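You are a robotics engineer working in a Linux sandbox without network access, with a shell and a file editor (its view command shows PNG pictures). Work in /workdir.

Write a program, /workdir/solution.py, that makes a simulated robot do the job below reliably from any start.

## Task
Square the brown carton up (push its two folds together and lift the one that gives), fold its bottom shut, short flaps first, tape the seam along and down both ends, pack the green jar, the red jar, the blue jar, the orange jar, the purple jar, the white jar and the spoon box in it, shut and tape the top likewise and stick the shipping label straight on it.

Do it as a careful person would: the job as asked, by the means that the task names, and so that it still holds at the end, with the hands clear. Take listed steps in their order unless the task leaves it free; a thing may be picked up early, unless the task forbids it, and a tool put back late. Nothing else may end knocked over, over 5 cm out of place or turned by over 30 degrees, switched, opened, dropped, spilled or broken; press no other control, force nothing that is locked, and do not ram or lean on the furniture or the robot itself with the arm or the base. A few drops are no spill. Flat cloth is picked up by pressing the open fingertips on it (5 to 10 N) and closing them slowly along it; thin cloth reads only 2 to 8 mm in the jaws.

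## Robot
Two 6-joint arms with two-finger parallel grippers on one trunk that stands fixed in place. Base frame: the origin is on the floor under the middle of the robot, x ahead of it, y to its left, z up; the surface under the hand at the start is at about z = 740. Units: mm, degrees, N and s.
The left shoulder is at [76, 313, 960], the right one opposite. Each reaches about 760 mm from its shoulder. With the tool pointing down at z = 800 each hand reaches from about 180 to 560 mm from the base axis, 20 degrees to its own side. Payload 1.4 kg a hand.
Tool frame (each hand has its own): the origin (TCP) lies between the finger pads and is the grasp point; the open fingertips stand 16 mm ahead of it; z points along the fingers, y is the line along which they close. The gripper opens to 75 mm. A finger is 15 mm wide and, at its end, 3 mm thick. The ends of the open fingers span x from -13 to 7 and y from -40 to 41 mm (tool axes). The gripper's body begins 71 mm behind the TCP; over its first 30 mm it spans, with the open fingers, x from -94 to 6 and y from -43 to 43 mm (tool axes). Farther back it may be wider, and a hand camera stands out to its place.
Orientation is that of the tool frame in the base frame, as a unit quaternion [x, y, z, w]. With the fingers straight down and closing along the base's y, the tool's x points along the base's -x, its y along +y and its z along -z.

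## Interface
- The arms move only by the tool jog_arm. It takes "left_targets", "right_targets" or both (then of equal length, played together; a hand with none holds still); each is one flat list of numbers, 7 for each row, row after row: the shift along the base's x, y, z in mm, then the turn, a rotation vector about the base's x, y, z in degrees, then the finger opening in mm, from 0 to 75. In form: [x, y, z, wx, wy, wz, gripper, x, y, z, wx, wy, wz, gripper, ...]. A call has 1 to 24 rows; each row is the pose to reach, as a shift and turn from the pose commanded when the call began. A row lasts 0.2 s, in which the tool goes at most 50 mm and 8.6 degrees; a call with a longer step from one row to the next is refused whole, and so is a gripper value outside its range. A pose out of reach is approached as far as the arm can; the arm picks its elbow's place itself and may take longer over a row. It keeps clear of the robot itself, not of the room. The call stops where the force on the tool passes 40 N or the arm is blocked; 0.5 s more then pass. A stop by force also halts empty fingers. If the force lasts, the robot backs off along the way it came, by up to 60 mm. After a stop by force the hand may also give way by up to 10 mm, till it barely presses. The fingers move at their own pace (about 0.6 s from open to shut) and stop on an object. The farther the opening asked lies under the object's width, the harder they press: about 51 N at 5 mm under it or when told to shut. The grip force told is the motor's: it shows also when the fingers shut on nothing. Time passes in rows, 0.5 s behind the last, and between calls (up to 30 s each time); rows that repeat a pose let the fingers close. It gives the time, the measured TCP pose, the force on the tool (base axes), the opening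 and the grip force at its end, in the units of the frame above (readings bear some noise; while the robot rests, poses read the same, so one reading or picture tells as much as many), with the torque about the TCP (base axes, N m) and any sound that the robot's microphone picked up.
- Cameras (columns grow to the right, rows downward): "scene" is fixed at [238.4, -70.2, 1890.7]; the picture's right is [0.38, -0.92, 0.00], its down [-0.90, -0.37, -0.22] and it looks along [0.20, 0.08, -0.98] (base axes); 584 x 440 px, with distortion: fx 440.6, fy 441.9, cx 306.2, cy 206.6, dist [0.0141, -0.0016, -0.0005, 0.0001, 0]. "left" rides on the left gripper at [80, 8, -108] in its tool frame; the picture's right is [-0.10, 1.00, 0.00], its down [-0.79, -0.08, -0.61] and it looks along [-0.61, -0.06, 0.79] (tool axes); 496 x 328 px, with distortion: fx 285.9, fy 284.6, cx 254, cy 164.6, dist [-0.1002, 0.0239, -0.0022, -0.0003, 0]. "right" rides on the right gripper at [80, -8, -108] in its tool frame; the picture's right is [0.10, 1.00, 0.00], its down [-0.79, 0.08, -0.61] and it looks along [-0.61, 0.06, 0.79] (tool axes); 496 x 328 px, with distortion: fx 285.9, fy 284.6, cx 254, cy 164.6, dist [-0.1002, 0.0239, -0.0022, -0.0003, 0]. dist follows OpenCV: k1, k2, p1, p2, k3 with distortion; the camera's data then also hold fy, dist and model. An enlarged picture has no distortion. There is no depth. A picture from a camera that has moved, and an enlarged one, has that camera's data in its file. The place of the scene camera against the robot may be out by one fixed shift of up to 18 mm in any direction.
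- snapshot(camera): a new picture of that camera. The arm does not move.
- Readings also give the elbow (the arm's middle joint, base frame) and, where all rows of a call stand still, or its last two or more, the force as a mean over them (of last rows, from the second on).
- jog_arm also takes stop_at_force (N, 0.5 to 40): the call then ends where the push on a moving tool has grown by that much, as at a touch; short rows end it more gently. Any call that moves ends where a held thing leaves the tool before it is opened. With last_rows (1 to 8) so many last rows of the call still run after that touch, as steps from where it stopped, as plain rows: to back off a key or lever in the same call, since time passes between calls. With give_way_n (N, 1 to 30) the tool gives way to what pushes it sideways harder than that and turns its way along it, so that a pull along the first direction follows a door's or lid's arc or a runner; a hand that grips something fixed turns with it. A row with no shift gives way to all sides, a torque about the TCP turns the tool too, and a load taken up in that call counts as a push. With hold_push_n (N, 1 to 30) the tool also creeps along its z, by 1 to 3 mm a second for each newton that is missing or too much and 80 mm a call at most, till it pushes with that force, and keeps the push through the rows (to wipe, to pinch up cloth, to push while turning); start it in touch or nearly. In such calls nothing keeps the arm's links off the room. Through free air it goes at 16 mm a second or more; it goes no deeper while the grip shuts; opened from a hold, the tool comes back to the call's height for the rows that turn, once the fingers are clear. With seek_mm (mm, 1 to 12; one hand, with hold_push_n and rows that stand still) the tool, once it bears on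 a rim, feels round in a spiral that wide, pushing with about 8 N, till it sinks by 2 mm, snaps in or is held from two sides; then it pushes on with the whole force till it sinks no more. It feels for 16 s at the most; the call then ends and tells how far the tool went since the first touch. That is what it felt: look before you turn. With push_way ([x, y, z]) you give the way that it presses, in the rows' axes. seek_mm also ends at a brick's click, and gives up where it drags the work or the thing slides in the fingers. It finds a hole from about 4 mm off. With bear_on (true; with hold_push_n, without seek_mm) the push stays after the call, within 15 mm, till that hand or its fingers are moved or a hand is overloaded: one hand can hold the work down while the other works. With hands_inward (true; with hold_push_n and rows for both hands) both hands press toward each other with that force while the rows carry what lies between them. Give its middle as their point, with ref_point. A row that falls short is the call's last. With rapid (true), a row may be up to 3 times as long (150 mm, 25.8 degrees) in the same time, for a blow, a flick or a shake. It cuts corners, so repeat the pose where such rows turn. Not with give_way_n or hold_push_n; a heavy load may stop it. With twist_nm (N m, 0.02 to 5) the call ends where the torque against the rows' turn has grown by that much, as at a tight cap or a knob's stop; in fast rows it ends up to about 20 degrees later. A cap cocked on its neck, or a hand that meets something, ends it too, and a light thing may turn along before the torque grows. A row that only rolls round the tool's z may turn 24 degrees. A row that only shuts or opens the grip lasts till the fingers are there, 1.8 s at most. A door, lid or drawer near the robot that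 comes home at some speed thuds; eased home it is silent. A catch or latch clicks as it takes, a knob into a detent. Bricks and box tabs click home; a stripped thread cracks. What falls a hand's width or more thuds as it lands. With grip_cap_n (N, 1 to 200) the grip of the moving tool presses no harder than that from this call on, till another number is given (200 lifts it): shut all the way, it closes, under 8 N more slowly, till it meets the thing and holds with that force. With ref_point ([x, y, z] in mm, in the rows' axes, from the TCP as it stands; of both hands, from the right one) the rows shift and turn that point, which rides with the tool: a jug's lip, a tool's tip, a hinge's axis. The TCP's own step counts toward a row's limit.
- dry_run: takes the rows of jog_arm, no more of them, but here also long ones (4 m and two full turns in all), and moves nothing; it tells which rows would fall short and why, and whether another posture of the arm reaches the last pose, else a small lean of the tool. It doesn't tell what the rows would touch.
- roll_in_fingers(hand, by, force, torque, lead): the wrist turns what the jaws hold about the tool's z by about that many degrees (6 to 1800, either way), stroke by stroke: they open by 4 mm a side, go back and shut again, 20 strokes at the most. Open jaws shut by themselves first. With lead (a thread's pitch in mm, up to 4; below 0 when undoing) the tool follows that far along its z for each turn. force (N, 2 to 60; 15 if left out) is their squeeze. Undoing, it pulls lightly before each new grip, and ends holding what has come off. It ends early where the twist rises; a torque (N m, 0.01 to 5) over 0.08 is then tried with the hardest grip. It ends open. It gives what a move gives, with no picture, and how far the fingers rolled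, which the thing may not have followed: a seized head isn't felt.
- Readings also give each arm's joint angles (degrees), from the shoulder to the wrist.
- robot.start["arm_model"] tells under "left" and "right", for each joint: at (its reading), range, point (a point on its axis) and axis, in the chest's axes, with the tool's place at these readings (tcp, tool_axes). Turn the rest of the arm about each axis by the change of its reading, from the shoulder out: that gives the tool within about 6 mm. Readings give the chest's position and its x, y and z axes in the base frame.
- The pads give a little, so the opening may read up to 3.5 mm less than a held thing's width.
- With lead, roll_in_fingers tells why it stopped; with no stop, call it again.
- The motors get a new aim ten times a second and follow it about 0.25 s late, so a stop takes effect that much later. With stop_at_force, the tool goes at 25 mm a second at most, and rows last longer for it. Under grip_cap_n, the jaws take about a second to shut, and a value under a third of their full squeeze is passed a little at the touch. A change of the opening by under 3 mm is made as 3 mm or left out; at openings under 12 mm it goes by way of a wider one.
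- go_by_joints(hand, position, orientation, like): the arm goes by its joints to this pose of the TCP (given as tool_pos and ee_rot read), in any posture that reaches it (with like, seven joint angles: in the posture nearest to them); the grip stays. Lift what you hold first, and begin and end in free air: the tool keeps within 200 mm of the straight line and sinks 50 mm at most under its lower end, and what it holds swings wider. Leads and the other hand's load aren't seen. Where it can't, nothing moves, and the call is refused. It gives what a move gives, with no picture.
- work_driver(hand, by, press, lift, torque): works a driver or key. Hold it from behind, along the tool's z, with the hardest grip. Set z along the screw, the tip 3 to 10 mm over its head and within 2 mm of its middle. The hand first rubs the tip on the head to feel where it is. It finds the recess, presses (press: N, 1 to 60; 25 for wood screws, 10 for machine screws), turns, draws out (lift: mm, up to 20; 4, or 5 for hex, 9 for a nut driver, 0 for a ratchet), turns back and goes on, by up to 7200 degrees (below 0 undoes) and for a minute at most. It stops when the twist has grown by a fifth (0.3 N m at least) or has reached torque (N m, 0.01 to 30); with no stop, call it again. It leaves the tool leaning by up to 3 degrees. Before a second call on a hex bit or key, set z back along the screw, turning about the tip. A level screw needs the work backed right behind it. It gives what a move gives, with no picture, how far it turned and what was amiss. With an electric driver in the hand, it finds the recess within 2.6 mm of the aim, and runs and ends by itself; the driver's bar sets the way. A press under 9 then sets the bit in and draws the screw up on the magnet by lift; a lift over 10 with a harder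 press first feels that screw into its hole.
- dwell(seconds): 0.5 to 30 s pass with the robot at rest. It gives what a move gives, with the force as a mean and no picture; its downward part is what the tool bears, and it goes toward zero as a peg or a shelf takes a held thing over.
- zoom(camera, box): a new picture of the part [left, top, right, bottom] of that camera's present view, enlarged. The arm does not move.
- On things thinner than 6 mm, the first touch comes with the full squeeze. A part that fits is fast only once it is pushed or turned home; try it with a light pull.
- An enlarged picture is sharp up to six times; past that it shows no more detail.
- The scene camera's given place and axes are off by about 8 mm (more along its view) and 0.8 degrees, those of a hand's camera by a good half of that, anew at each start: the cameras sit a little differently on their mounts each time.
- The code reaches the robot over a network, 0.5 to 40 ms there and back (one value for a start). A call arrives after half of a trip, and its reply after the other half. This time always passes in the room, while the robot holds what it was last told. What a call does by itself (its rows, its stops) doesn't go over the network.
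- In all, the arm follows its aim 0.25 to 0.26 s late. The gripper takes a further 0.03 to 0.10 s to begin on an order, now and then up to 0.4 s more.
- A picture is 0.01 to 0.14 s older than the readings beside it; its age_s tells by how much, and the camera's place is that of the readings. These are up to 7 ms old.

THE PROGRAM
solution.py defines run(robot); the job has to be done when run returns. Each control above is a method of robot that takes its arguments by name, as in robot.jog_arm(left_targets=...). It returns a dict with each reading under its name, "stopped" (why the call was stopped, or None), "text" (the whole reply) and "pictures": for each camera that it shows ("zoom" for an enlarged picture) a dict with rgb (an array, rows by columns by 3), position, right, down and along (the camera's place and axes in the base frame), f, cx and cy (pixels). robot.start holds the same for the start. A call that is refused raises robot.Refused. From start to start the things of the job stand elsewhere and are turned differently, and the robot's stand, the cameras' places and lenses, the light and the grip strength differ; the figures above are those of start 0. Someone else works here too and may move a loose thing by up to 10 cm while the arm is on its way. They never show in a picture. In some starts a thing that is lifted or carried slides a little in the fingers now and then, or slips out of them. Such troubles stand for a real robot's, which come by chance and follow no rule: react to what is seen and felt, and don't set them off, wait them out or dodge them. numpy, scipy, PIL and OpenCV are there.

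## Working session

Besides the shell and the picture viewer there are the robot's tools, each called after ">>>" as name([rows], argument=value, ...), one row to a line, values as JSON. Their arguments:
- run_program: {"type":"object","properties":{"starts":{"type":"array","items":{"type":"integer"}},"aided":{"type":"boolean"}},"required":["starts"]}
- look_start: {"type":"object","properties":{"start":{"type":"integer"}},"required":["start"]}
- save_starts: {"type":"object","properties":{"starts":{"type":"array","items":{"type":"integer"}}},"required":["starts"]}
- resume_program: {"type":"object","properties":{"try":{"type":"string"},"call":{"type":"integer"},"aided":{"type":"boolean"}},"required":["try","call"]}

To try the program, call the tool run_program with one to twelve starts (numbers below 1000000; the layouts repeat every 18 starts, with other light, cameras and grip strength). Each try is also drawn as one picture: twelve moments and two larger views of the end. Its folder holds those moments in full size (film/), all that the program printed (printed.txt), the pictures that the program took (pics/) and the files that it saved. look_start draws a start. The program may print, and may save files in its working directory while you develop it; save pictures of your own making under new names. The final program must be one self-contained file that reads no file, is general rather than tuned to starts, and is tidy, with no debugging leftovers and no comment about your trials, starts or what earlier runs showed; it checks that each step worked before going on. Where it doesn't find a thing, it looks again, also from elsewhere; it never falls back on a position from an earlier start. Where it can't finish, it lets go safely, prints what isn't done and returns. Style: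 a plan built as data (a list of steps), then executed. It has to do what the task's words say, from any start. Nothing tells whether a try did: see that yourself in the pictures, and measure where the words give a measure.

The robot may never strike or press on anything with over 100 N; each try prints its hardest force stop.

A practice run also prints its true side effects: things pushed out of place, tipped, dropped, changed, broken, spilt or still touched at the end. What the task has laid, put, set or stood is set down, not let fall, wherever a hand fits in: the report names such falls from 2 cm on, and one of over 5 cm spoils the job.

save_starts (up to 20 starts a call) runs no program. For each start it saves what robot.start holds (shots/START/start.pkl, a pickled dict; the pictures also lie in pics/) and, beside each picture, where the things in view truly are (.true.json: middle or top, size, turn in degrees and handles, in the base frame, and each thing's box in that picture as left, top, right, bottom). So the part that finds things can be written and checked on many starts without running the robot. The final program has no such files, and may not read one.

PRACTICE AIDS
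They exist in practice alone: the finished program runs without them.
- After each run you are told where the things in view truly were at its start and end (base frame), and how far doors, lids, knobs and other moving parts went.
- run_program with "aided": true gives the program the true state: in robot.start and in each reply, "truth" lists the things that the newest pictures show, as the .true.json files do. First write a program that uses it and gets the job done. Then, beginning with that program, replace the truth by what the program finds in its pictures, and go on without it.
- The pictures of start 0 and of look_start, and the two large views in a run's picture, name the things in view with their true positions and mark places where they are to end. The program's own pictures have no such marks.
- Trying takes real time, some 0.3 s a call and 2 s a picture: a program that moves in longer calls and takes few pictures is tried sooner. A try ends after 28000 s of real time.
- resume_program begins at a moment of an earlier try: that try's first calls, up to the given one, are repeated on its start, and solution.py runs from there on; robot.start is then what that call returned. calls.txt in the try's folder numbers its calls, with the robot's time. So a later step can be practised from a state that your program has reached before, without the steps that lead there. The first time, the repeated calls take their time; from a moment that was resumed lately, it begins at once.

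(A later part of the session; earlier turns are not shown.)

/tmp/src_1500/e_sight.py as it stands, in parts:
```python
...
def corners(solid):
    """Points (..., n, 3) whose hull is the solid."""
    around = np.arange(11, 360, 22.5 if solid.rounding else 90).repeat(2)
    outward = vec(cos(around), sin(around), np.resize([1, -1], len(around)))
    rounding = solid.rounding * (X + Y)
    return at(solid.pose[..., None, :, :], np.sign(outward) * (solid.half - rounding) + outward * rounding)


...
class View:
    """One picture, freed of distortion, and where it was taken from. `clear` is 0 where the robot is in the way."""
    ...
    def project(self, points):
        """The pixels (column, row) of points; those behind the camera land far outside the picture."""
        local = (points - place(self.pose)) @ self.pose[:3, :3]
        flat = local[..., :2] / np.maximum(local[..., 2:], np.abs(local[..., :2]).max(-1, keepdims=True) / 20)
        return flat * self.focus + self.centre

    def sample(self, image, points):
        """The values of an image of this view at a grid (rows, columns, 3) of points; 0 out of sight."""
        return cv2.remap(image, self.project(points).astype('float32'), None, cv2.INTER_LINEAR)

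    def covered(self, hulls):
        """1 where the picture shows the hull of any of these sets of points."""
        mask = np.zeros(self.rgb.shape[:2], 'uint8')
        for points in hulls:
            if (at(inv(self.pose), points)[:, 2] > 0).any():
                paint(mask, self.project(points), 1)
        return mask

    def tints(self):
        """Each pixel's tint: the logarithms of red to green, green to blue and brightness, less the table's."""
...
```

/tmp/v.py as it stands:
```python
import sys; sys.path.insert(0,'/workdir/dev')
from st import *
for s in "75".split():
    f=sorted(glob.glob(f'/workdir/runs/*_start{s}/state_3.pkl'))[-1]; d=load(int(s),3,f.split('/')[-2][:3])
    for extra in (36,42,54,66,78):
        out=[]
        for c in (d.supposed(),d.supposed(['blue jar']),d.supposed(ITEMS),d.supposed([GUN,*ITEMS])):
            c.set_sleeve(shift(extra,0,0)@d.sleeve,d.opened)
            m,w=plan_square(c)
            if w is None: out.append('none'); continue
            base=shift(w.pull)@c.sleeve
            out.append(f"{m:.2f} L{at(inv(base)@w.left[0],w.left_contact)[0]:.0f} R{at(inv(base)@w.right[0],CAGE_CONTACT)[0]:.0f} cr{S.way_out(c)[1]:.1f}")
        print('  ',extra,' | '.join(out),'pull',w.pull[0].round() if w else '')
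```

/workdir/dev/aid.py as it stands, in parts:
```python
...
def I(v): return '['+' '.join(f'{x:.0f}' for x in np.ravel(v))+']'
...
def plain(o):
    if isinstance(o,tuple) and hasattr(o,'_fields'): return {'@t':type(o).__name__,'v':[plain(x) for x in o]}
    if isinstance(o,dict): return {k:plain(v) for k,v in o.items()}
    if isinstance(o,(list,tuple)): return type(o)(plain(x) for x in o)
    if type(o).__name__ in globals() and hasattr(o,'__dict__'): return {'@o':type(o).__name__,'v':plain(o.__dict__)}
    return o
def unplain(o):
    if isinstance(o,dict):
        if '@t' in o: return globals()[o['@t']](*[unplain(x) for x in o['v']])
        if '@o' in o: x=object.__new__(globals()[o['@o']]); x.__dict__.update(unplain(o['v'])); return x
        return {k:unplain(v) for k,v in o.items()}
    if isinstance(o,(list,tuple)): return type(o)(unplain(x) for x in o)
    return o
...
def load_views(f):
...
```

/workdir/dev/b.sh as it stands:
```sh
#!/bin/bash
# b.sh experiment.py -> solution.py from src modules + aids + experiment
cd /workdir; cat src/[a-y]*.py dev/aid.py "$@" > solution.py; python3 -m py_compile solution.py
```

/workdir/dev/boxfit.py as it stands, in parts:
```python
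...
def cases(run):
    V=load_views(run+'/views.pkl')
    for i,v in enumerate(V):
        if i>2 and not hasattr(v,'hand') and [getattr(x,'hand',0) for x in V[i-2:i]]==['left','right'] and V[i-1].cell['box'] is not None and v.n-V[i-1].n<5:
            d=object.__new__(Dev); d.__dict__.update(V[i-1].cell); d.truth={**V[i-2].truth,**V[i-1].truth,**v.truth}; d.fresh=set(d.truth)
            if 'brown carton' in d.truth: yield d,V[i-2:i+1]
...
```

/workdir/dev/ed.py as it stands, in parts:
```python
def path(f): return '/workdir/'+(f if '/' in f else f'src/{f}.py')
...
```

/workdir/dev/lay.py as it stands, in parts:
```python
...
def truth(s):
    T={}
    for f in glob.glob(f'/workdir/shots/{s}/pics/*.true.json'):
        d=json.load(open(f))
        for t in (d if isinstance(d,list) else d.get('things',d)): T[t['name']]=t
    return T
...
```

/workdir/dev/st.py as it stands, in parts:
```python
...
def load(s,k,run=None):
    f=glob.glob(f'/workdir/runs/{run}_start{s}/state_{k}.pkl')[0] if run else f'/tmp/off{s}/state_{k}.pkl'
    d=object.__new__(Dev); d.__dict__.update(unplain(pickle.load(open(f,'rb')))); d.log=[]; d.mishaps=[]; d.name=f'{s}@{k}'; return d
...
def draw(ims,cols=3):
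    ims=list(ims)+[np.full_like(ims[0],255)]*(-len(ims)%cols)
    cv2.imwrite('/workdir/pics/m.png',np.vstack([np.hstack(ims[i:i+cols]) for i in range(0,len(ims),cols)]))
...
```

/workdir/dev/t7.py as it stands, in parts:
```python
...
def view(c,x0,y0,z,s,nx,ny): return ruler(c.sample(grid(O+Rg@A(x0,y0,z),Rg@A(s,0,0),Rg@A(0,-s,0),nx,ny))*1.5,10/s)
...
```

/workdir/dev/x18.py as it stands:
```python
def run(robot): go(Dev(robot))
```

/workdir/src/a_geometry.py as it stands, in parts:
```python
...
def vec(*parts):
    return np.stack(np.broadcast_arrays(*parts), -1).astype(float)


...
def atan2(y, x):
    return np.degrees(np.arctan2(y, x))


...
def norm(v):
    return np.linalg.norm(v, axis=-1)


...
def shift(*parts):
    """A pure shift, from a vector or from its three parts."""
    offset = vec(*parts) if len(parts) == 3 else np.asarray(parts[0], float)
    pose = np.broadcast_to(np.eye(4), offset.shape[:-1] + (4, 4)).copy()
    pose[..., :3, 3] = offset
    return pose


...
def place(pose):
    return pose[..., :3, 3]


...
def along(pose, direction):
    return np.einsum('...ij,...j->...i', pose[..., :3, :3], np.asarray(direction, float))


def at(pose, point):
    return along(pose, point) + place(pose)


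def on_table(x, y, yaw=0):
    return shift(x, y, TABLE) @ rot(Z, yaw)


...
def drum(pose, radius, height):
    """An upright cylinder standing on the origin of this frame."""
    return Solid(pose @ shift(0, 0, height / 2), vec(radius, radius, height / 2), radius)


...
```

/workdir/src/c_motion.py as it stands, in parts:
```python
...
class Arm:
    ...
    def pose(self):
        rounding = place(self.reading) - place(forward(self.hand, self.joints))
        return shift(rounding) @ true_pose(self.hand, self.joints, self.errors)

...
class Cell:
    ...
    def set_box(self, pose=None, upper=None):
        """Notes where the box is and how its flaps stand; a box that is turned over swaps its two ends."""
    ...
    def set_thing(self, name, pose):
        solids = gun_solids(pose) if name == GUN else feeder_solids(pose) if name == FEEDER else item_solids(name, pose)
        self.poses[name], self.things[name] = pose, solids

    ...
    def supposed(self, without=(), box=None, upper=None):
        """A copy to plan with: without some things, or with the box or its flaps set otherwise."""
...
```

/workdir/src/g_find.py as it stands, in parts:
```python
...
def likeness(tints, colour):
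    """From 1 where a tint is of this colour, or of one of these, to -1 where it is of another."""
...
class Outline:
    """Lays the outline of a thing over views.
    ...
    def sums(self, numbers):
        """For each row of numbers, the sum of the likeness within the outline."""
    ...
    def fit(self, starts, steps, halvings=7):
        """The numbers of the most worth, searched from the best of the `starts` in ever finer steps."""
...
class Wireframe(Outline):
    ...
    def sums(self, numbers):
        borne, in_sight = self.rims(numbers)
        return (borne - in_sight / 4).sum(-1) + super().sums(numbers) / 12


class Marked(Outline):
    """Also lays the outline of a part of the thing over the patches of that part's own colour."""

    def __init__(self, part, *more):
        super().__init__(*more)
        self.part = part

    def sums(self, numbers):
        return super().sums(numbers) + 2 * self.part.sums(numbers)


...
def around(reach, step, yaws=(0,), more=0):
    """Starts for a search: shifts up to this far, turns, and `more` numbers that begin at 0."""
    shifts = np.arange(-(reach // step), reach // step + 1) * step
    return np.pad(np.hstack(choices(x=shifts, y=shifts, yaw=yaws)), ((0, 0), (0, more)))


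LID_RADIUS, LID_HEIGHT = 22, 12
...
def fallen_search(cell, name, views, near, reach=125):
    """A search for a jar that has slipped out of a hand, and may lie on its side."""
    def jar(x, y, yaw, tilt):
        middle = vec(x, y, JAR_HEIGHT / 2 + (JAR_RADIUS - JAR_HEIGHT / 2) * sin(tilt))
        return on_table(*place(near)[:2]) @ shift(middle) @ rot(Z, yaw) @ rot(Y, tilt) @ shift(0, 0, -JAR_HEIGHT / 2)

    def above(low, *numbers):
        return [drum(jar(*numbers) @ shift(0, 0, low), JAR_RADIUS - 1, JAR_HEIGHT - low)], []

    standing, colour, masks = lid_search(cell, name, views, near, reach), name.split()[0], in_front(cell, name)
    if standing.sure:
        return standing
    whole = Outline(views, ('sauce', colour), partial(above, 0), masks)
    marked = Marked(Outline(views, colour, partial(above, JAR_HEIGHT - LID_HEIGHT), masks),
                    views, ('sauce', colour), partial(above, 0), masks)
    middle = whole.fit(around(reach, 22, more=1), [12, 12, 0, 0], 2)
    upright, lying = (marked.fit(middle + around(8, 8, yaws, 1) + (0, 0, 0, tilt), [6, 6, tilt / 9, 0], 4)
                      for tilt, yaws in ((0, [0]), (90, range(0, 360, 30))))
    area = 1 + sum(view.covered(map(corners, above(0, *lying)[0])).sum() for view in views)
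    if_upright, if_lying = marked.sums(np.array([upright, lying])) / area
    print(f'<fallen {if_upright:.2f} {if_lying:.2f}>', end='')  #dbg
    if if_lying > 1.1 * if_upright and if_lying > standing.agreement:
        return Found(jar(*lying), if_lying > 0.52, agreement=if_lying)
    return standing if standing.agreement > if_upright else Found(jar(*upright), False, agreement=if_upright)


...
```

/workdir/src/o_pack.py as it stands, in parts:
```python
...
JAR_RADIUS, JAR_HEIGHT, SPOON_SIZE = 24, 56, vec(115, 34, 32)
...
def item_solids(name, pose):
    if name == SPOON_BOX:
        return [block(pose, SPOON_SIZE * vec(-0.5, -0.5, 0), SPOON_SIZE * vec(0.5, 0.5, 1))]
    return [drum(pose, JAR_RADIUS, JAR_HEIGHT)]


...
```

```bash
cd /workdir; cat > dev/raw.py <<'E'
"""views from the pictures of a final-build try (poses as read, not corrected)"""
import sys,json,glob; sys.path.insert(0,'/workdir/dev'); sys.path.insert(0,'/workdir')
from st import *
from PIL import Image
import builtins; P=builtins.print
def raw(run,name,d):
    pic=json.load(open(f'/workdir/runs/{run}/pics/{name}.json')); pic['rgb']=np.array(Image.open(f'/workdir/runs/{run}/pics/{name}.png').convert('RGB'))
    v=View(pic); hand=name.split('_')[1]
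    if hand!='scene': v.clear=np.float32(d.arms[hand].sight.clear)
    return v
def show(v,solids=(),col=(0,255,0)):
    im=np.ascontiguousarray(v.rgb[...,::-1]).copy()
    for s in solids: cv2.polylines(im,[cv2.convexHull(np.int32(v.project(corners(s))))],True,col,1)
    return im
E
dev/b.sh dev/x18.py; cat > /tmp/t8.py <<'E'
import sys; sys.path.insert(0,'/workdir/dev')
from raw import *
S.print=P
d=load('106',9,'070'); run='075_start142'
for n in list(d.things):
    if n not in('table','robot'): del d.things[n]
d.set_box(on_table(442,-118,90)@shift(0,0,49),(-45,0,-45,0)); d.set_thing('white jar',on_table(506,267)); d.set_thing('blue jar',on_table(478,176)); d.lost.add('blue jar')
ims=[]
for pair in ((747,750),(754,757),(761,764),(768,771),(845,848),(701,704),(708,711)):
    vs=[raw(run,f'{n}_left',d) for n in pair]
    for sel in (vs,vs[:1],vs[1:]):
        f=fallen_search(d,'blue jar',sel,on_table(478,176)); P(pair,len(sel),I(at(f.pose,28*Z)),I(along(f.pose,Z)*10),f.sure,round(f.agreement,2))
        if len(sel)==1 and len(ims)<8:
            v=sel[0]; c=np.int32(v.project(vec(478,176,764))); im=show(v,item_solids('blue jar',f.pose)); lk=np.dstack([np.uint8(127+127*likeness(v.tints(),k)) for k in('blue','sauce','sauce')])
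            ims.append(np.vstack([cv2.resize(cv2.getRectSubPix(x,(110,110),tuple(map(float,c))),None,fx=2,fy=2) for x in(im,lk)]))
draw(ims,8)
E
python3 /tmp/t8.py
```

```text
<fallen -0.30 0.43>(747, 750) 2 [478 172 764] [4 9 0] False 0.43
<fallen -0.11 0.55>(747, 750) 1 [478 176 764] [2 10 0] True 0.55
<fallen -0.30 0.45>(747, 750) 1 [481 168 764] [5 9 0] False 0.45
<fallen -0.71 0.11>(754, 757) 2 [483 176 764] [10 -1 0] False 0.11
<fallen -0.65 -0.08>(754, 757) 1 [633 331 768] [0 0 10] False -0.0
<fallen -0.58 0.64>(754, 757) 1 [484 173 764] [10 -2 0] True 0.64
<fallen -0.22 0.51>(761, 764) 2 [476 181 764] [10 0 0] False 0.51
<fallen -0.09 0.62>(761, 764) 1 [477 182 764] [10 0 0] True 0.62
<fallen 0.01 0.56>(761, 764) 1 [486 168 764] [0 10 0] True 0.56
<fallen -0.70 0.10>(768, 771) 2 [484 176 764] [10 -2 0] False 0.1
<fallen -0.63 -0.07>(768, 771) 1 [633 331 768] [0 0 10] False -0.0
<fallen -0.62 0.59>(768, 771) 1 [484 175 764] [10 -2 0] True 0.59
<fallen -0.26 0.43>(845, 848) 2 [481 173 764] [3 9 0] False 0.43
<fallen -0.05 0.55>(845, 848) 1 [477 176 764] [3 9 0] True 0.55
<fallen -0.27 0.42>(845, 848) 1 [485 166 764] [3 9 0] False 0.42
<fallen 0.15 0.42>(701, 704) 2 [490 113 764] [8 6 0] False 0.42
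<fallen 0.02 0.68>(701, 704) 1 [462 106 764] [-9 -3 0] True 0.68
<fallen 0.28 0.52>(701, 704) 1 [487 121 764] [9 5 0] False 0.52
<fallen 0.22 0.82>(708, 711) 2 [474 168 764] [3 9 0] True 0.82
<fallen 0.36 0.69>(708, 711) 1 [502 94 764] [10 -1 0] True 0.69
<fallen 0.29 0.93>(708, 711) 1 [473 166 764] [3 9 0] True 0.93
```

View /workdir/pics/m.png

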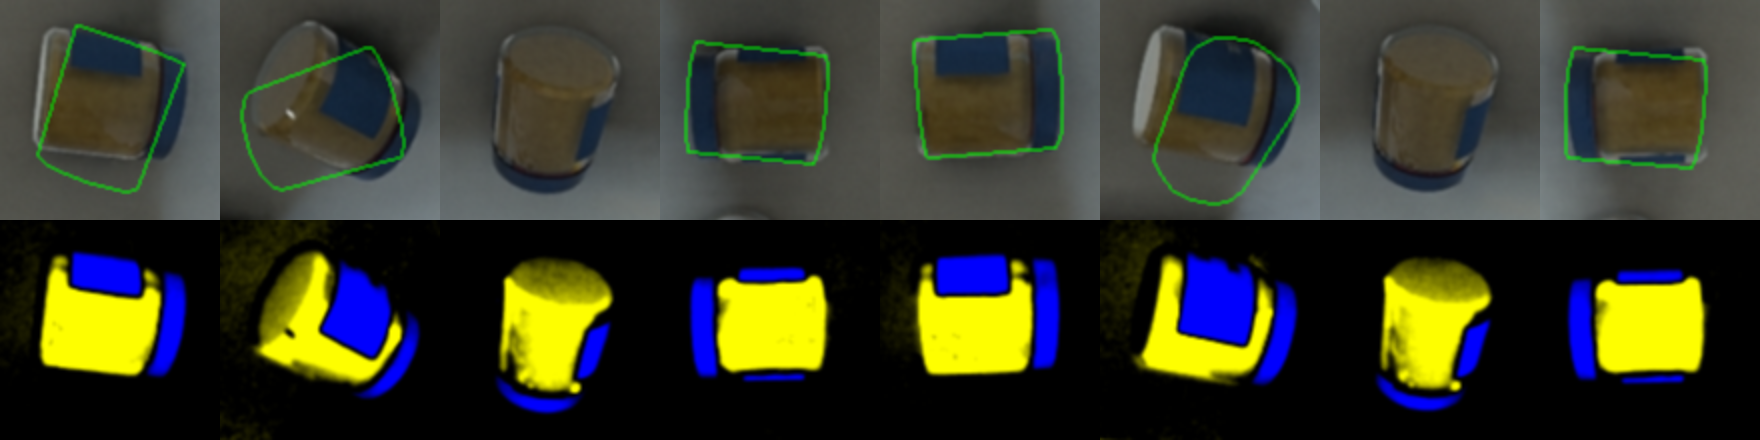

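```bash
cd /workdir; grep -c "<fallen" runs/0[5-7]*/out.txt | grep -v ":0"; grep -n "LID_HEIGHT *=\|LID_HEIGHT,.*=\|, LID_HEIGHT =" src/*.py; ls dev/*.py | tr '\n' ' '; grep -ln "fallen" dev/*.py /tmp/*.py; sed -n 1,30p dev/v.py
```

```text
runs/069_start87/out.txt:1
src/g_find.py:140:LID_RADIUS, LID_HEIGHT = 22, 12
dev/aid.py dev/ba.py dev/ba2.py dev/bench.py dev/bl.py dev/boxfit.py dev/brun.py dev/cal.py dev/e1.py dev/e2.py dev/e3.py dev/e4.py dev/e5.py dev/e6.py dev/e7.py dev/ed.py dev/events.py dev/f1.py dev/f2.py dev/f3.py dev/f4.py dev/f_draft.py dev/fake.py dev/final.py dev/final_071.py dev/final_075.py dev/fit1.py dev/fit2.py dev/lay.py dev/lib.py dev/lint.py dev/lp.py dev/mont.py dev/off.py dev/old.py dev/pat.py dev/plot.py dev/raw.py dev/replay.py dev/rl.py dev/st.py dev/t1.py dev/t10.py dev/t11.py dev/t12.py dev/t13.py dev/t14.py dev/t15.py dev/t2.py dev/t20.py dev/t21.py dev/t22.py dev/t23.py dev/t24.py dev/t25.py dev/t26.py dev/t27.py dev/t28.py dev/t3.py dev/t30.py dev/t31.py dev/t32.py dev/t33.py dev/t34.py dev/t35.py dev/t36.py dev/t37.py dev/t38.py dev/t39.py dev/t4.py dev/t40.py dev/t41.py dev/t42.py dev/t43.py dev/t44.py dev/t45.py dev/t46.py dev/t47.py dev/t48.py dev/t49.py dev/t5.py dev/t50.py dev/t51.py dev/t52.py dev/t6.py dev/t7.py dev/t8.py dev/t9.py dev/v.py dev/vis.py dev/x0.py dev/x1.py dev/x10.py dev/x11.py dev/x12.py dev/x13.py dev/x14.py dev/x15.py dev/x16.py dev/x17.py dev/x18.py dev/x19.py dev/x2.py dev/x20.py dev/x3.py dev/x31.py dev/x4.py dev/x5.py dev/x6.py dev/x7.py dev/x8.py dev/x9.py dev/final_071.py
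dev/final_075.py
/tmp/t8.py
import sys; sys.path.insert(0,'/workdir')
from solution import *
ims=[]
for spec in sys.argv[1:]:
    run,a,b=spec.split(':')
    for v in load_views(f'runs/{run}/views.pkl'):
        if int(a)<=v.n<=int(b):
            im=cv2.resize(v.rgb,(496,328)); im=np.uint8(np.clip(im*min(2,235/np.percentile(im,99)),0,255))
            cv2.putText(im,f'{run[4:]} {v.n} {getattr(v,"hand","scene")}',(4,14),0,0.5,(255,255,0)); ims.append(im)
while len(ims)%3: ims.append(0*ims[0])
cv2.imwrite('pics/m.png',np.vstack([np.hstack(ims[i:i+3]) for i in range(0,len(ims),3)])[...,::-1])
```

```bash
cd /workdir; grep -n "<fallen" runs/069_start87/out.txt | cut -c1-300; grep -n "def load_views" -A14 dev/aid.py; cat > /tmp/t9.py <<'E'
import sys,glob,pickle; sys.path.insert(0,'/workdir/dev')
from raw import *
out=[]
for f in sorted(glob.glob('/workdir/runs/*/views.pkl')):
    if not f.split('/')[-2][:3]>='060': continue
    n=0
    with open(f,'rb') as h:
        while True:
            try: o=pickle.load(h)[0]
            except Exception: break
            o=unplain(o)
            ly=[k for k,t in o.get('truth',{}).items() if k.endswith('jar') and t.get('tilt',0)>45 and t['centre'][2]<770]
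            if ly and 'hand' in o: n+=1; out.append((f,o['n'],ly[0]))
    if n: P(f,n)
pickle.dump(out,open('/tmp/lying.pkl','wb'))
E
time python3 /tmp/t9.py
```

```text
308:<box 0.64 skew -2>seen [-50 -2 -50 0]<fallen 0.00 0.00><spoon box 0.64>   box [416 -52 789] [98] err [4 -1 -2] yaw 0.7     lw=88? rw=88 bbf=90? lbf=90? rbf=90? fbf=90? ltf=-49 rtf=-49 [485 -38 787] y-83 t90
100:def load_views(f):
101-    V=[]; f=open(f,'rb'); O=[]
102-    while f.peek(1): O+=pickle.load(f)
103-    for o in O:
104-        v=object.__new__(HandView if 'hand' in o else View); v.__dict__.update(unplain(o)); v.clear=np.float32(cv2.imdecode(v.clear,-1)/255); v.rgb=cv2.imdecode(v.rgb,-1); V.append(v)
105-        if hasattr(v,'distortion'):
106-            K=np.vstack([np.c_[np.diag(v.focus),v.centre],Z]); m,_=cv2.initUndistortRectifyMap(K,np.array(v.distortion,float),None,K,v.rgb.shape[1::-1],cv2.CV_32FC2)
107-            v.rgb=cv2.remap(v.rgb,m,None,cv2.INTER_CUBIC); v.clear=np.float32(cv2.remap(v.clear,m,None,cv2.INTER_NEAREST))
108-    return V
109-def true_flat(d):
110-    c=d.truth['brown carton']; return on_table(*c['centre'][:2],c['yaw']+90)@shift(0,-75,0)
111-
112-import builtins
113-def print(*a,**k):
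114-    """everything goes to out.txt; only say() reaches the reply"""
/workdir/runs/062_start15/views.pkl 38
/workdir/runs/064_start51/views.pkl 25
real	0m5.116s
user	0m2.883s
sys	0m2.183s
```

```bash
cd /workdir; cat > /tmp/t10.py <<'E'
import sys,glob,pickle; sys.path.insert(0,'/workdir/dev')
from raw import *
d=load('106',9,'070'); cases=[]
def cellfor(things,name):
    c=d.supposed(); c.things=dict(things); c.table=np.array([[150,-600],[900,700]]); return c
for run in ('062_start15','064_start51'):
    for v in load_views(f'runs/{run}/views.pkl'):
        if not hasattr(v,'hand'): continue
        for k,t in v.truth.items():
            if k.endswith('jar') and t.get('tilt',0)>45 and t['centre'][2]<770:
                c=np.array(t['centre'],float); px=v.project(c)
                if v.sample(v.clear,c[None,None])[0,0]>0.9 and norm(place(v.pose)-c)<400: cases.append((f'{run[:3]}:{v.n}',k,v,c,cellfor(v.cell['things'],k),t))
for n in list(d.things):
    if n not in('table','robot'): del d.things[n]
d.set_box(on_table(442,-118,90)@shift(0,0,49),(-45,0,-45,0)); d.set_thing('white jar',on_table(506,267))
for n in (701,704,708,711,747,750,754,757,761,764,768,771,845,848,852,855,859,862): cases.append((f'075:{n}','blue jar',raw('075_start142',f'{n}_left',d),vec(478,176,764),cellfor(d.things,0),{}))
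pickle.dump([(a,k,plain(v.__dict__),c,plain(cl.things),t) for a,k,v,c,cl,t in cases],open('/tmp/cases.pkl','wb'))
for a,k,v,c,cl,t in cases: P(a,k,I(c),t.get('yaw'),t.get('tilt'),end=' | ')
E
python3 /tmp/t10.py
cat > /tmp/t11.py <<'E'
import sys,glob,pickle; sys.path.insert(0,'/workdir/dev')
from raw import *
d=load('106',9,'070'); ims=[]; C=[]; msg=[]; S.print=lambda *a,**k:msg.append(a[0])
for a,k,o,c,th,t in pickle.load(open('/tmp/cases.pkl','rb')):
    v=object.__new__(View); v.__dict__.update(unplain(o)); cl=d.supposed(); cl.things=unplain(th); cl.table=np.array([[150,-600],[900,700]]); C.append((a,k,v,c,cl))
step=int(sys.argv[1]) if len(sys.argv)>1 else 1
for i,(a,k,v,c,cl) in enumerate(C):
    if i%step: continue
    vs=[v]+([C[i+1][2]] if step==2 and i+1<len(C) and norm(C[i+1][3]-c)<8 else [])
    f=fallen_search(cl,k,vs,on_table(c[0]+20,c[1]-15))
    im=show(v,[drum(f.pose,24,56)]); im=show(v,[drum(f.pose,24,56)]); cv2.polylines(im,[cv2.convexHull(np.int32(v.project(corners(drum(f.pose@shift(0,0,44),24,12)))))],True,(0,0,255),1)
    im=cv2.resize(cv2.getRectSubPix(im,(120,120),tuple(map(float,v.project(c)))),(170,170)); im=np.uint8(np.clip(im*1.5,0,255))
    cv2.putText(im,f'{a} {msg[-1][8:-1] if msg else ""}',(2,12),0,0.38,(255,255,255)); cv2.putText(im,f'{"SURE" if f.sure else "-"} e{norm((at(f.pose,28*Z)-c)[:2]):.0f} y{atan2(f.pose[1,2],f.pose[0,2]):.0f}',(2,164),0,0.42,(255,255,255)); ims.append(im); msg.clear()
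draw(ims,9)
E
python3 /tmp/t11.py
```

```text
064:691 green jar [540 277 763] -123.0 91 | 064:695 green jar [540 277 763] -123.0 91 | 064:707 green jar [540 277 763] -123.0 91 | 064:711 green jar [540 277 763] -123.0 91 | 064:719 green jar [540 277 763] -123.0 91 | 064:737 green jar [540 277 763] -123.0 91 | 064:741 green jar [540 277 763] -123.0 91 | 064:745 green jar [540 277 763] -123.0 91 | 064:753 green jar [540 277 763] -123.0 91 | 064:757 green jar [540 277 763] -123.0 91 | 064:765 green jar [540 277 763] -123.0 91 | 064:783 green jar [540 277 763] -123.0 91 | 064:787 green jar [540 277 763] -123.0 91 | 064:791 green jar [540 277 763] -123.0 91 | 064:799 green jar [540 277 763] -123.0 91 | 064:803 green jar [540 277 763] -123.0 91 | 064:811 green jar [540 277 763] -123.0 91 | 075:701 blue jar [478 176 764] None None | 075:704 blue jar [478 176 764] None None | 075:708 blue jar [478 176 764] None None | 075:711 blue jar [478 176 764] None None | 075:747 blue jar [478 176 764] None None | 075:750 blue jar [478 176 764] None None | 075:754 blue jar [478 176 764] None None | 075:757 blue jar [478 176 764] None None | 075:761 blue jar [478 176 764] None None | 075:764 blue jar [478 176 764] None None | 075:768 blue jar [478 176 764] None None | 075:771 blue jar [478 176 764] None None | 075:845 blue jar [478 176 764] None None | 075:848 blue jar [478 176 764] None None | 075:852 blue jar [478 176 764] None None | 075:855 blue jar [478 176 764] None None | 075:859 blue jar [478 176 764] None None | 075:862 blue jar [478 176 764] None None | 
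```

View /workdir/pics/m.png

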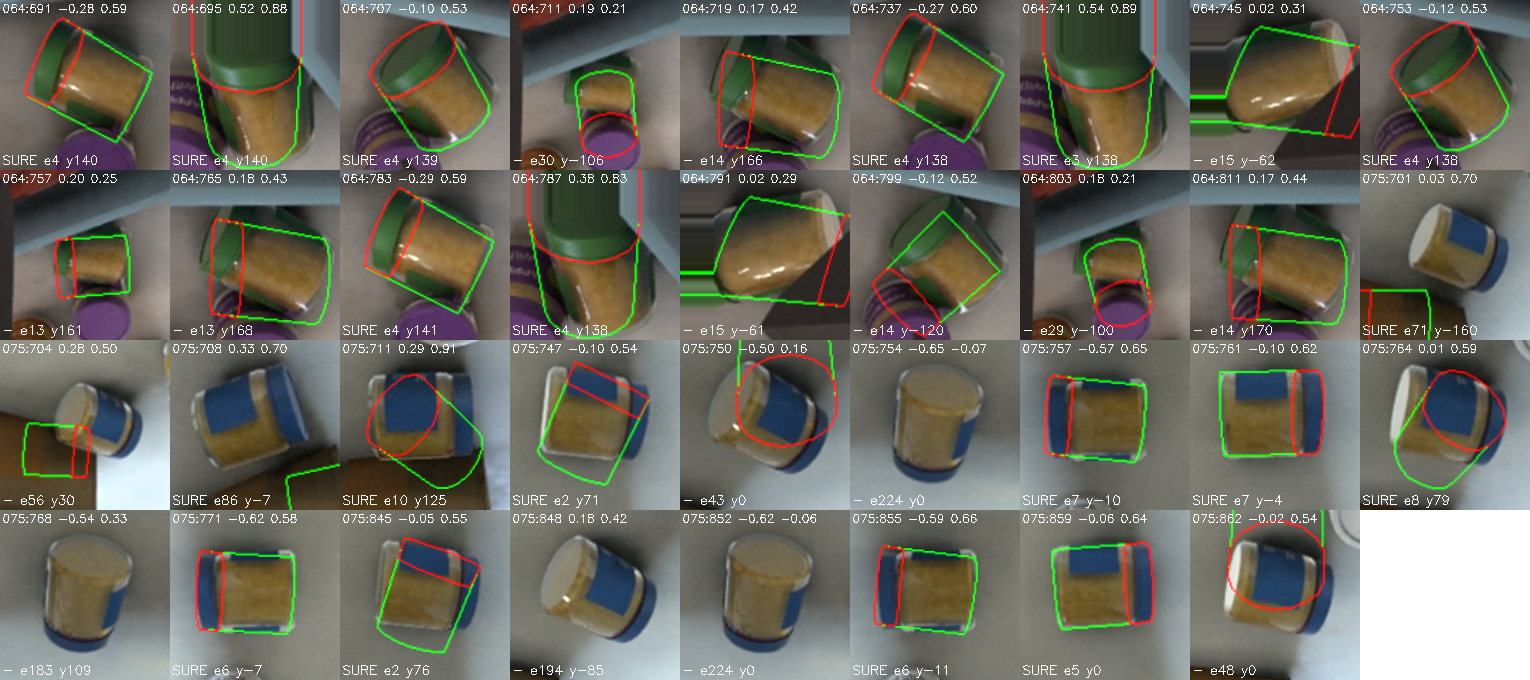

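```bash
cd /workdir; cp src/g_find.py /tmp/g_find_075.py; cat > /tmp/e.py <<'E'
import sys; sys.path.insert(0,'/workdir/dev'); from ed import *
sub('g_find','''    """Also lays the outline of a part of the thing over the patches of that part's own colour."""''','''    """Also lays the outline of a part of the thing over that part's own colour, whose lack counts most."""''')
sub('g_find','''        self.part = part
''','''        self.part, part.likeness = part, [np.minimum(image, 0.25) for image in part.likeness]
''')
sub('g_find','''    def above(low, *numbers):
        return [drum(jar(*numbers) @ shift(0, 0, low), JAR_RADIUS - 1, JAR_HEIGHT - low)], []
''','''    def whole(*numbers):
        return [drum(jar(*numbers), JAR_RADIUS - 1, JAR_HEIGHT)], []

    def cap(*numbers):
        pose, neck = jar(*numbers), JAR_HEIGHT - LID_HEIGHT
        return ([drum(pose @ shift(0, 0, neck), JAR_RADIUS - 1, LID_HEIGHT)],
                [drum(pose, JAR_RADIUS - 1, neck)] if numbers[3].any() else [])
''')
sub('g_find','''    whole = Outline(views, ('sauce', colour), partial(above, 0), masks)
    marked = Marked(Outline(views, colour, partial(above, JAR_HEIGHT - LID_HEIGHT), masks),
                    views, ('sauce', colour), partial(above, 0), masks)
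    middle = whole.fit(around(reach, 22, more=1), [12, 12, 0, 0], 2)
    upright, lying = (marked.fit(middle + around(8, 8, yaws, 1) + (0, 0, 0, tilt), [6, 6, tilt / 9, 0], 4)
                      for tilt, yaws in ((0, [0]), (90, range(0, 360, 30))))
    area = 1 + sum(view.covered(map(corners, above(0, *lying)[0])).sum() for view in views)
''','''    patch = Outline(views, ('sauce', colour), whole, masks)
    marked = Marked(Outline(views, colour, cap, masks), views, ('sauce', colour), whole, masks)
    middle = patch.fit(around(reach, 22, more=1), [12, 12, 0, 0], 2)
    fits = np.array([marked.fit(middle + around(8, 8, [yaw], 1) + (0, 0, 0, tilt), [4, 4, tilt / 9, 0], 3)
                     for yaw, tilt in [(0, 0), *itertools.product(range(0, 360, 45), [90])]])
    upright, lying = fits[0], fits[1:][marked.sums(fits[1:]).argmax()]
    area = 1 + sum(view.covered(map(corners, whole(*lying)[0])).sum() for view in views)
''')
sub('g_find','''    if_upright, if_lying = marked.sums(np.array([upright, lying])) / area
''','''    if_upright, if_lying = (marked.sums(numbers[None])[0] / area for numbers in (upright, lying))
''')
E
python3 /tmp/e.py; dev/b.sh dev/x18.py; sed -i "s/^for n in (701,704,708,711,747/d0=d.supposed(box=on_table(440,25,90)@shift(0,0,49))\nfor n in (701,704,708,711,747/; s/vec(478,176,764),cellfor(d.things,0)/vec(478,176,764),cellfor((d0 if n<720 else d).things,0)/" /tmp/t10.py; python3 /tmp/t10.py >/dev/null; time python3 /tmp/t11.py
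```

```text
real	0m9.553s
user	0m9.330s
sys	0m0.412s
```

View /workdir/pics/m.png

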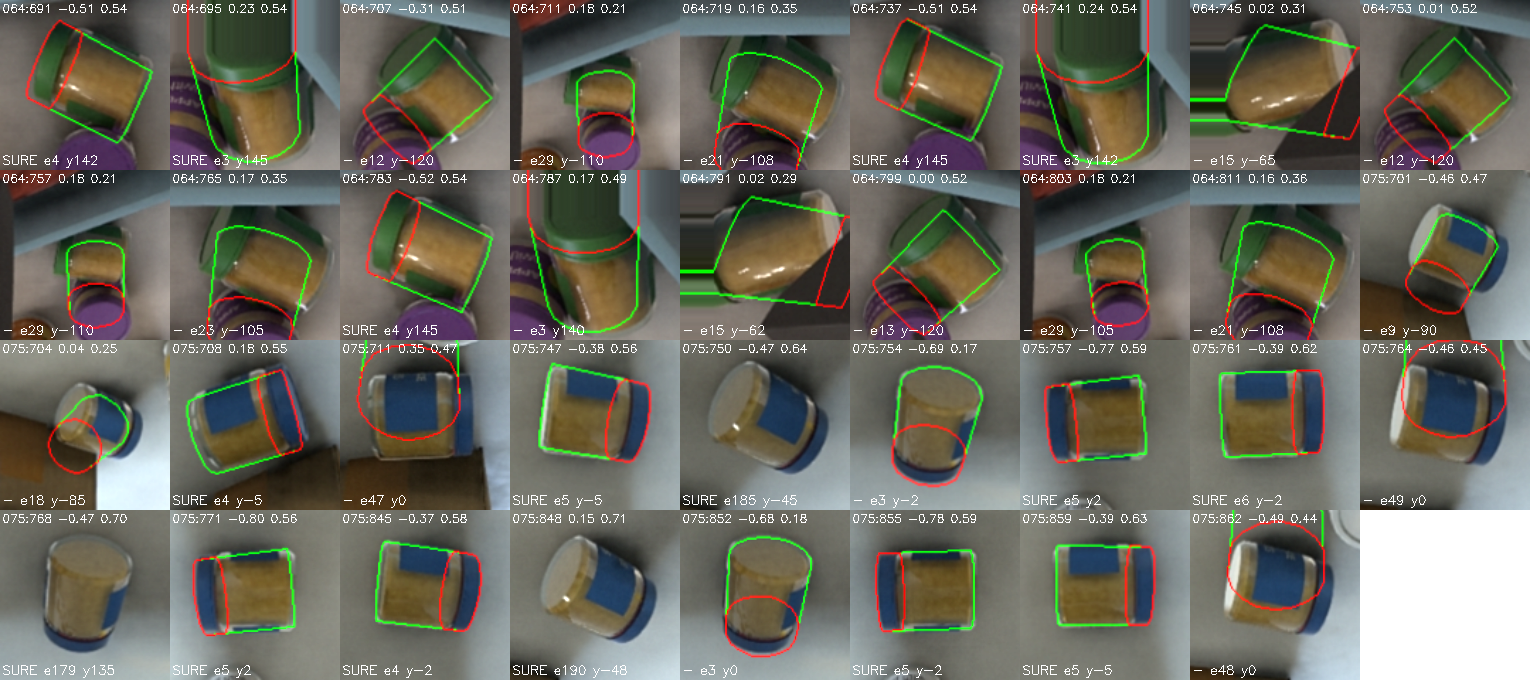

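```bash
cd /workdir; ls runs | tail -30; ls runs/075_start126 runs/075_start126/film; diff /tmp/g_find_075.py src/g_find.py; cat dev/mont.py
```

```text
070_start85
070_start90
070_start91
070_start93
070_start99
071_start109
071_start110
071_start112
071_start114
071_start115
071_start116
071_start119
071_start120
071_start121
071_start125
072_start112
073_start71
074_start71
075_start126
075_start129
075_start130
075_start131
075_start134
075_start135
075_start136
075_start139
075_start140
075_start141
075_start142
075_start143
runs/075_start126:
calls.txt
film
film.png
pics
printed.txt
solution.py

runs/075_start126/film:
00_0s.png
01_175s.png
02_526s.png
03_714s.png
04_993s.png
05_1243s.png
06_1366s.png
07_1542s.png
08_1704s.png
09_1770s.png
10_1908s.png
11_2054s.png
119c119
<     """Also lays the outline of a part of the thing over the patches of that part's own colour."""
---
>     """Also lays the outline of a part of the thing over that part's own colour, whose lack counts most."""
123c123
<         self.part = part
---
>         self.part, part.likeness = part, [np.minimum(image, 0.25) for image in part.likeness]
218,219c218,224
<     def above(low, *numbers):
<         return [drum(jar(*numbers) @ shift(0, 0, low), JAR_RADIUS - 1, JAR_HEIGHT - low)], []
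---
>     def whole(*numbers):
>         return [drum(jar(*numbers), JAR_RADIUS - 1, JAR_HEIGHT)], []
> 
>     def cap(*numbers):
>         pose, neck = jar(*numbers), JAR_HEIGHT - LID_HEIGHT
>         return ([drum(pose @ shift(0, 0, neck), JAR_RADIUS - 1, LID_HEIGHT)],
>                 [drum(pose, JAR_RADIUS - 1, neck)] if numbers[3].any() else [])
224,231c229,236
<     whole = Outline(views, ('sauce', colour), partial(above, 0), masks)
<     marked = Marked(Outline(views, colour, partial(above, JAR_HEIGHT - LID_HEIGHT), masks),
<                     views, ('sauce', colour), partial(above, 0), masks)
<     middle = whole.fit(around(reach, 22, more=1), [12, 12, 0, 0], 2)
<     upright, lying = (marked.fit(middle + around(8, 8, yaws, 1) + (0, 0, 0, tilt), [6, 6, tilt / 9, 0], 4)
<                       for tilt, yaws in ((0, [0]), (90, range(0, 360, 30))))
<     area = 1 + sum(view.covered(map(corners, above(0, *lying)[0])).sum() for view in views)
<     if_upright, if_lying = marked.sums(np.array([upright, lying])) / area
---
>     patch = Outline(views, ('sauce', colour), whole, masks)
>     marked = Marked(Outline(views, colour, cap, masks), views, ('sauce', colour), whole, masks)
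>     middle = patch.fit(around(reach, 22, more=1), [12, 12, 0, 0], 2)
>     fits = np.array([marked.fit(middle + around(8, 8, [yaw], 1) + (0, 0, 0, tilt), [4, 4, tilt / 9, 0], 3)
>                      for yaw, tilt in [(0, 0), *itertools.product(range(0, 360, 45), [90])]])
>     upright, lying = fits[0], fits[1:][marked.sums(fits[1:]).argmax()]
>     area = 1 + sum(view.covered(map(corners, whole(*lying)[0])).sum() for view in views)
>     if_upright, if_lying = (marked.sums(numbers[None])[0] / area for numbers in (upright, lying))
import sys,glob
from PIL import Image, ImageDraw, ImageEnhance
import numpy as np
def mont(files,out,cols=3,scale=1.0,gain=True):
    ims=[Image.open(f).convert('RGB') for f in files]
    w=int(max(i.width for i in ims)*scale);h=int(max(i.height for i in ims)*scale)
    rows=(len(ims)+cols-1)//cols
    W=Image.new('RGB',(w*min(cols,len(ims)),h*rows))
    for k,(f,i) in enumerate(zip(files,ims)):
        if gain:
            a=np.asarray(i).astype(float); g=min(2.0,235/max(60,np.percentile(a,99))); i=Image.fromarray(np.clip(a*max(g,1),0,255).astype('uint8'))
        i=i.resize((int(i.width*scale),int(i.height*scale)),Image.LANCZOS)
        ImageDraw.Draw(i).text((3,3),f.split('/')[-1][:-4],fill=(255,255,0))
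        W.paste(i,(w*(k%cols),h*(k//cols)))
    W.save(out)
if __name__=='__main__':
    cols=int(sys.argv[1]);scale=float(sys.argv[2])
    mont(sys.argv[3:],'/workdir/pics/m.png',cols,scale)
```

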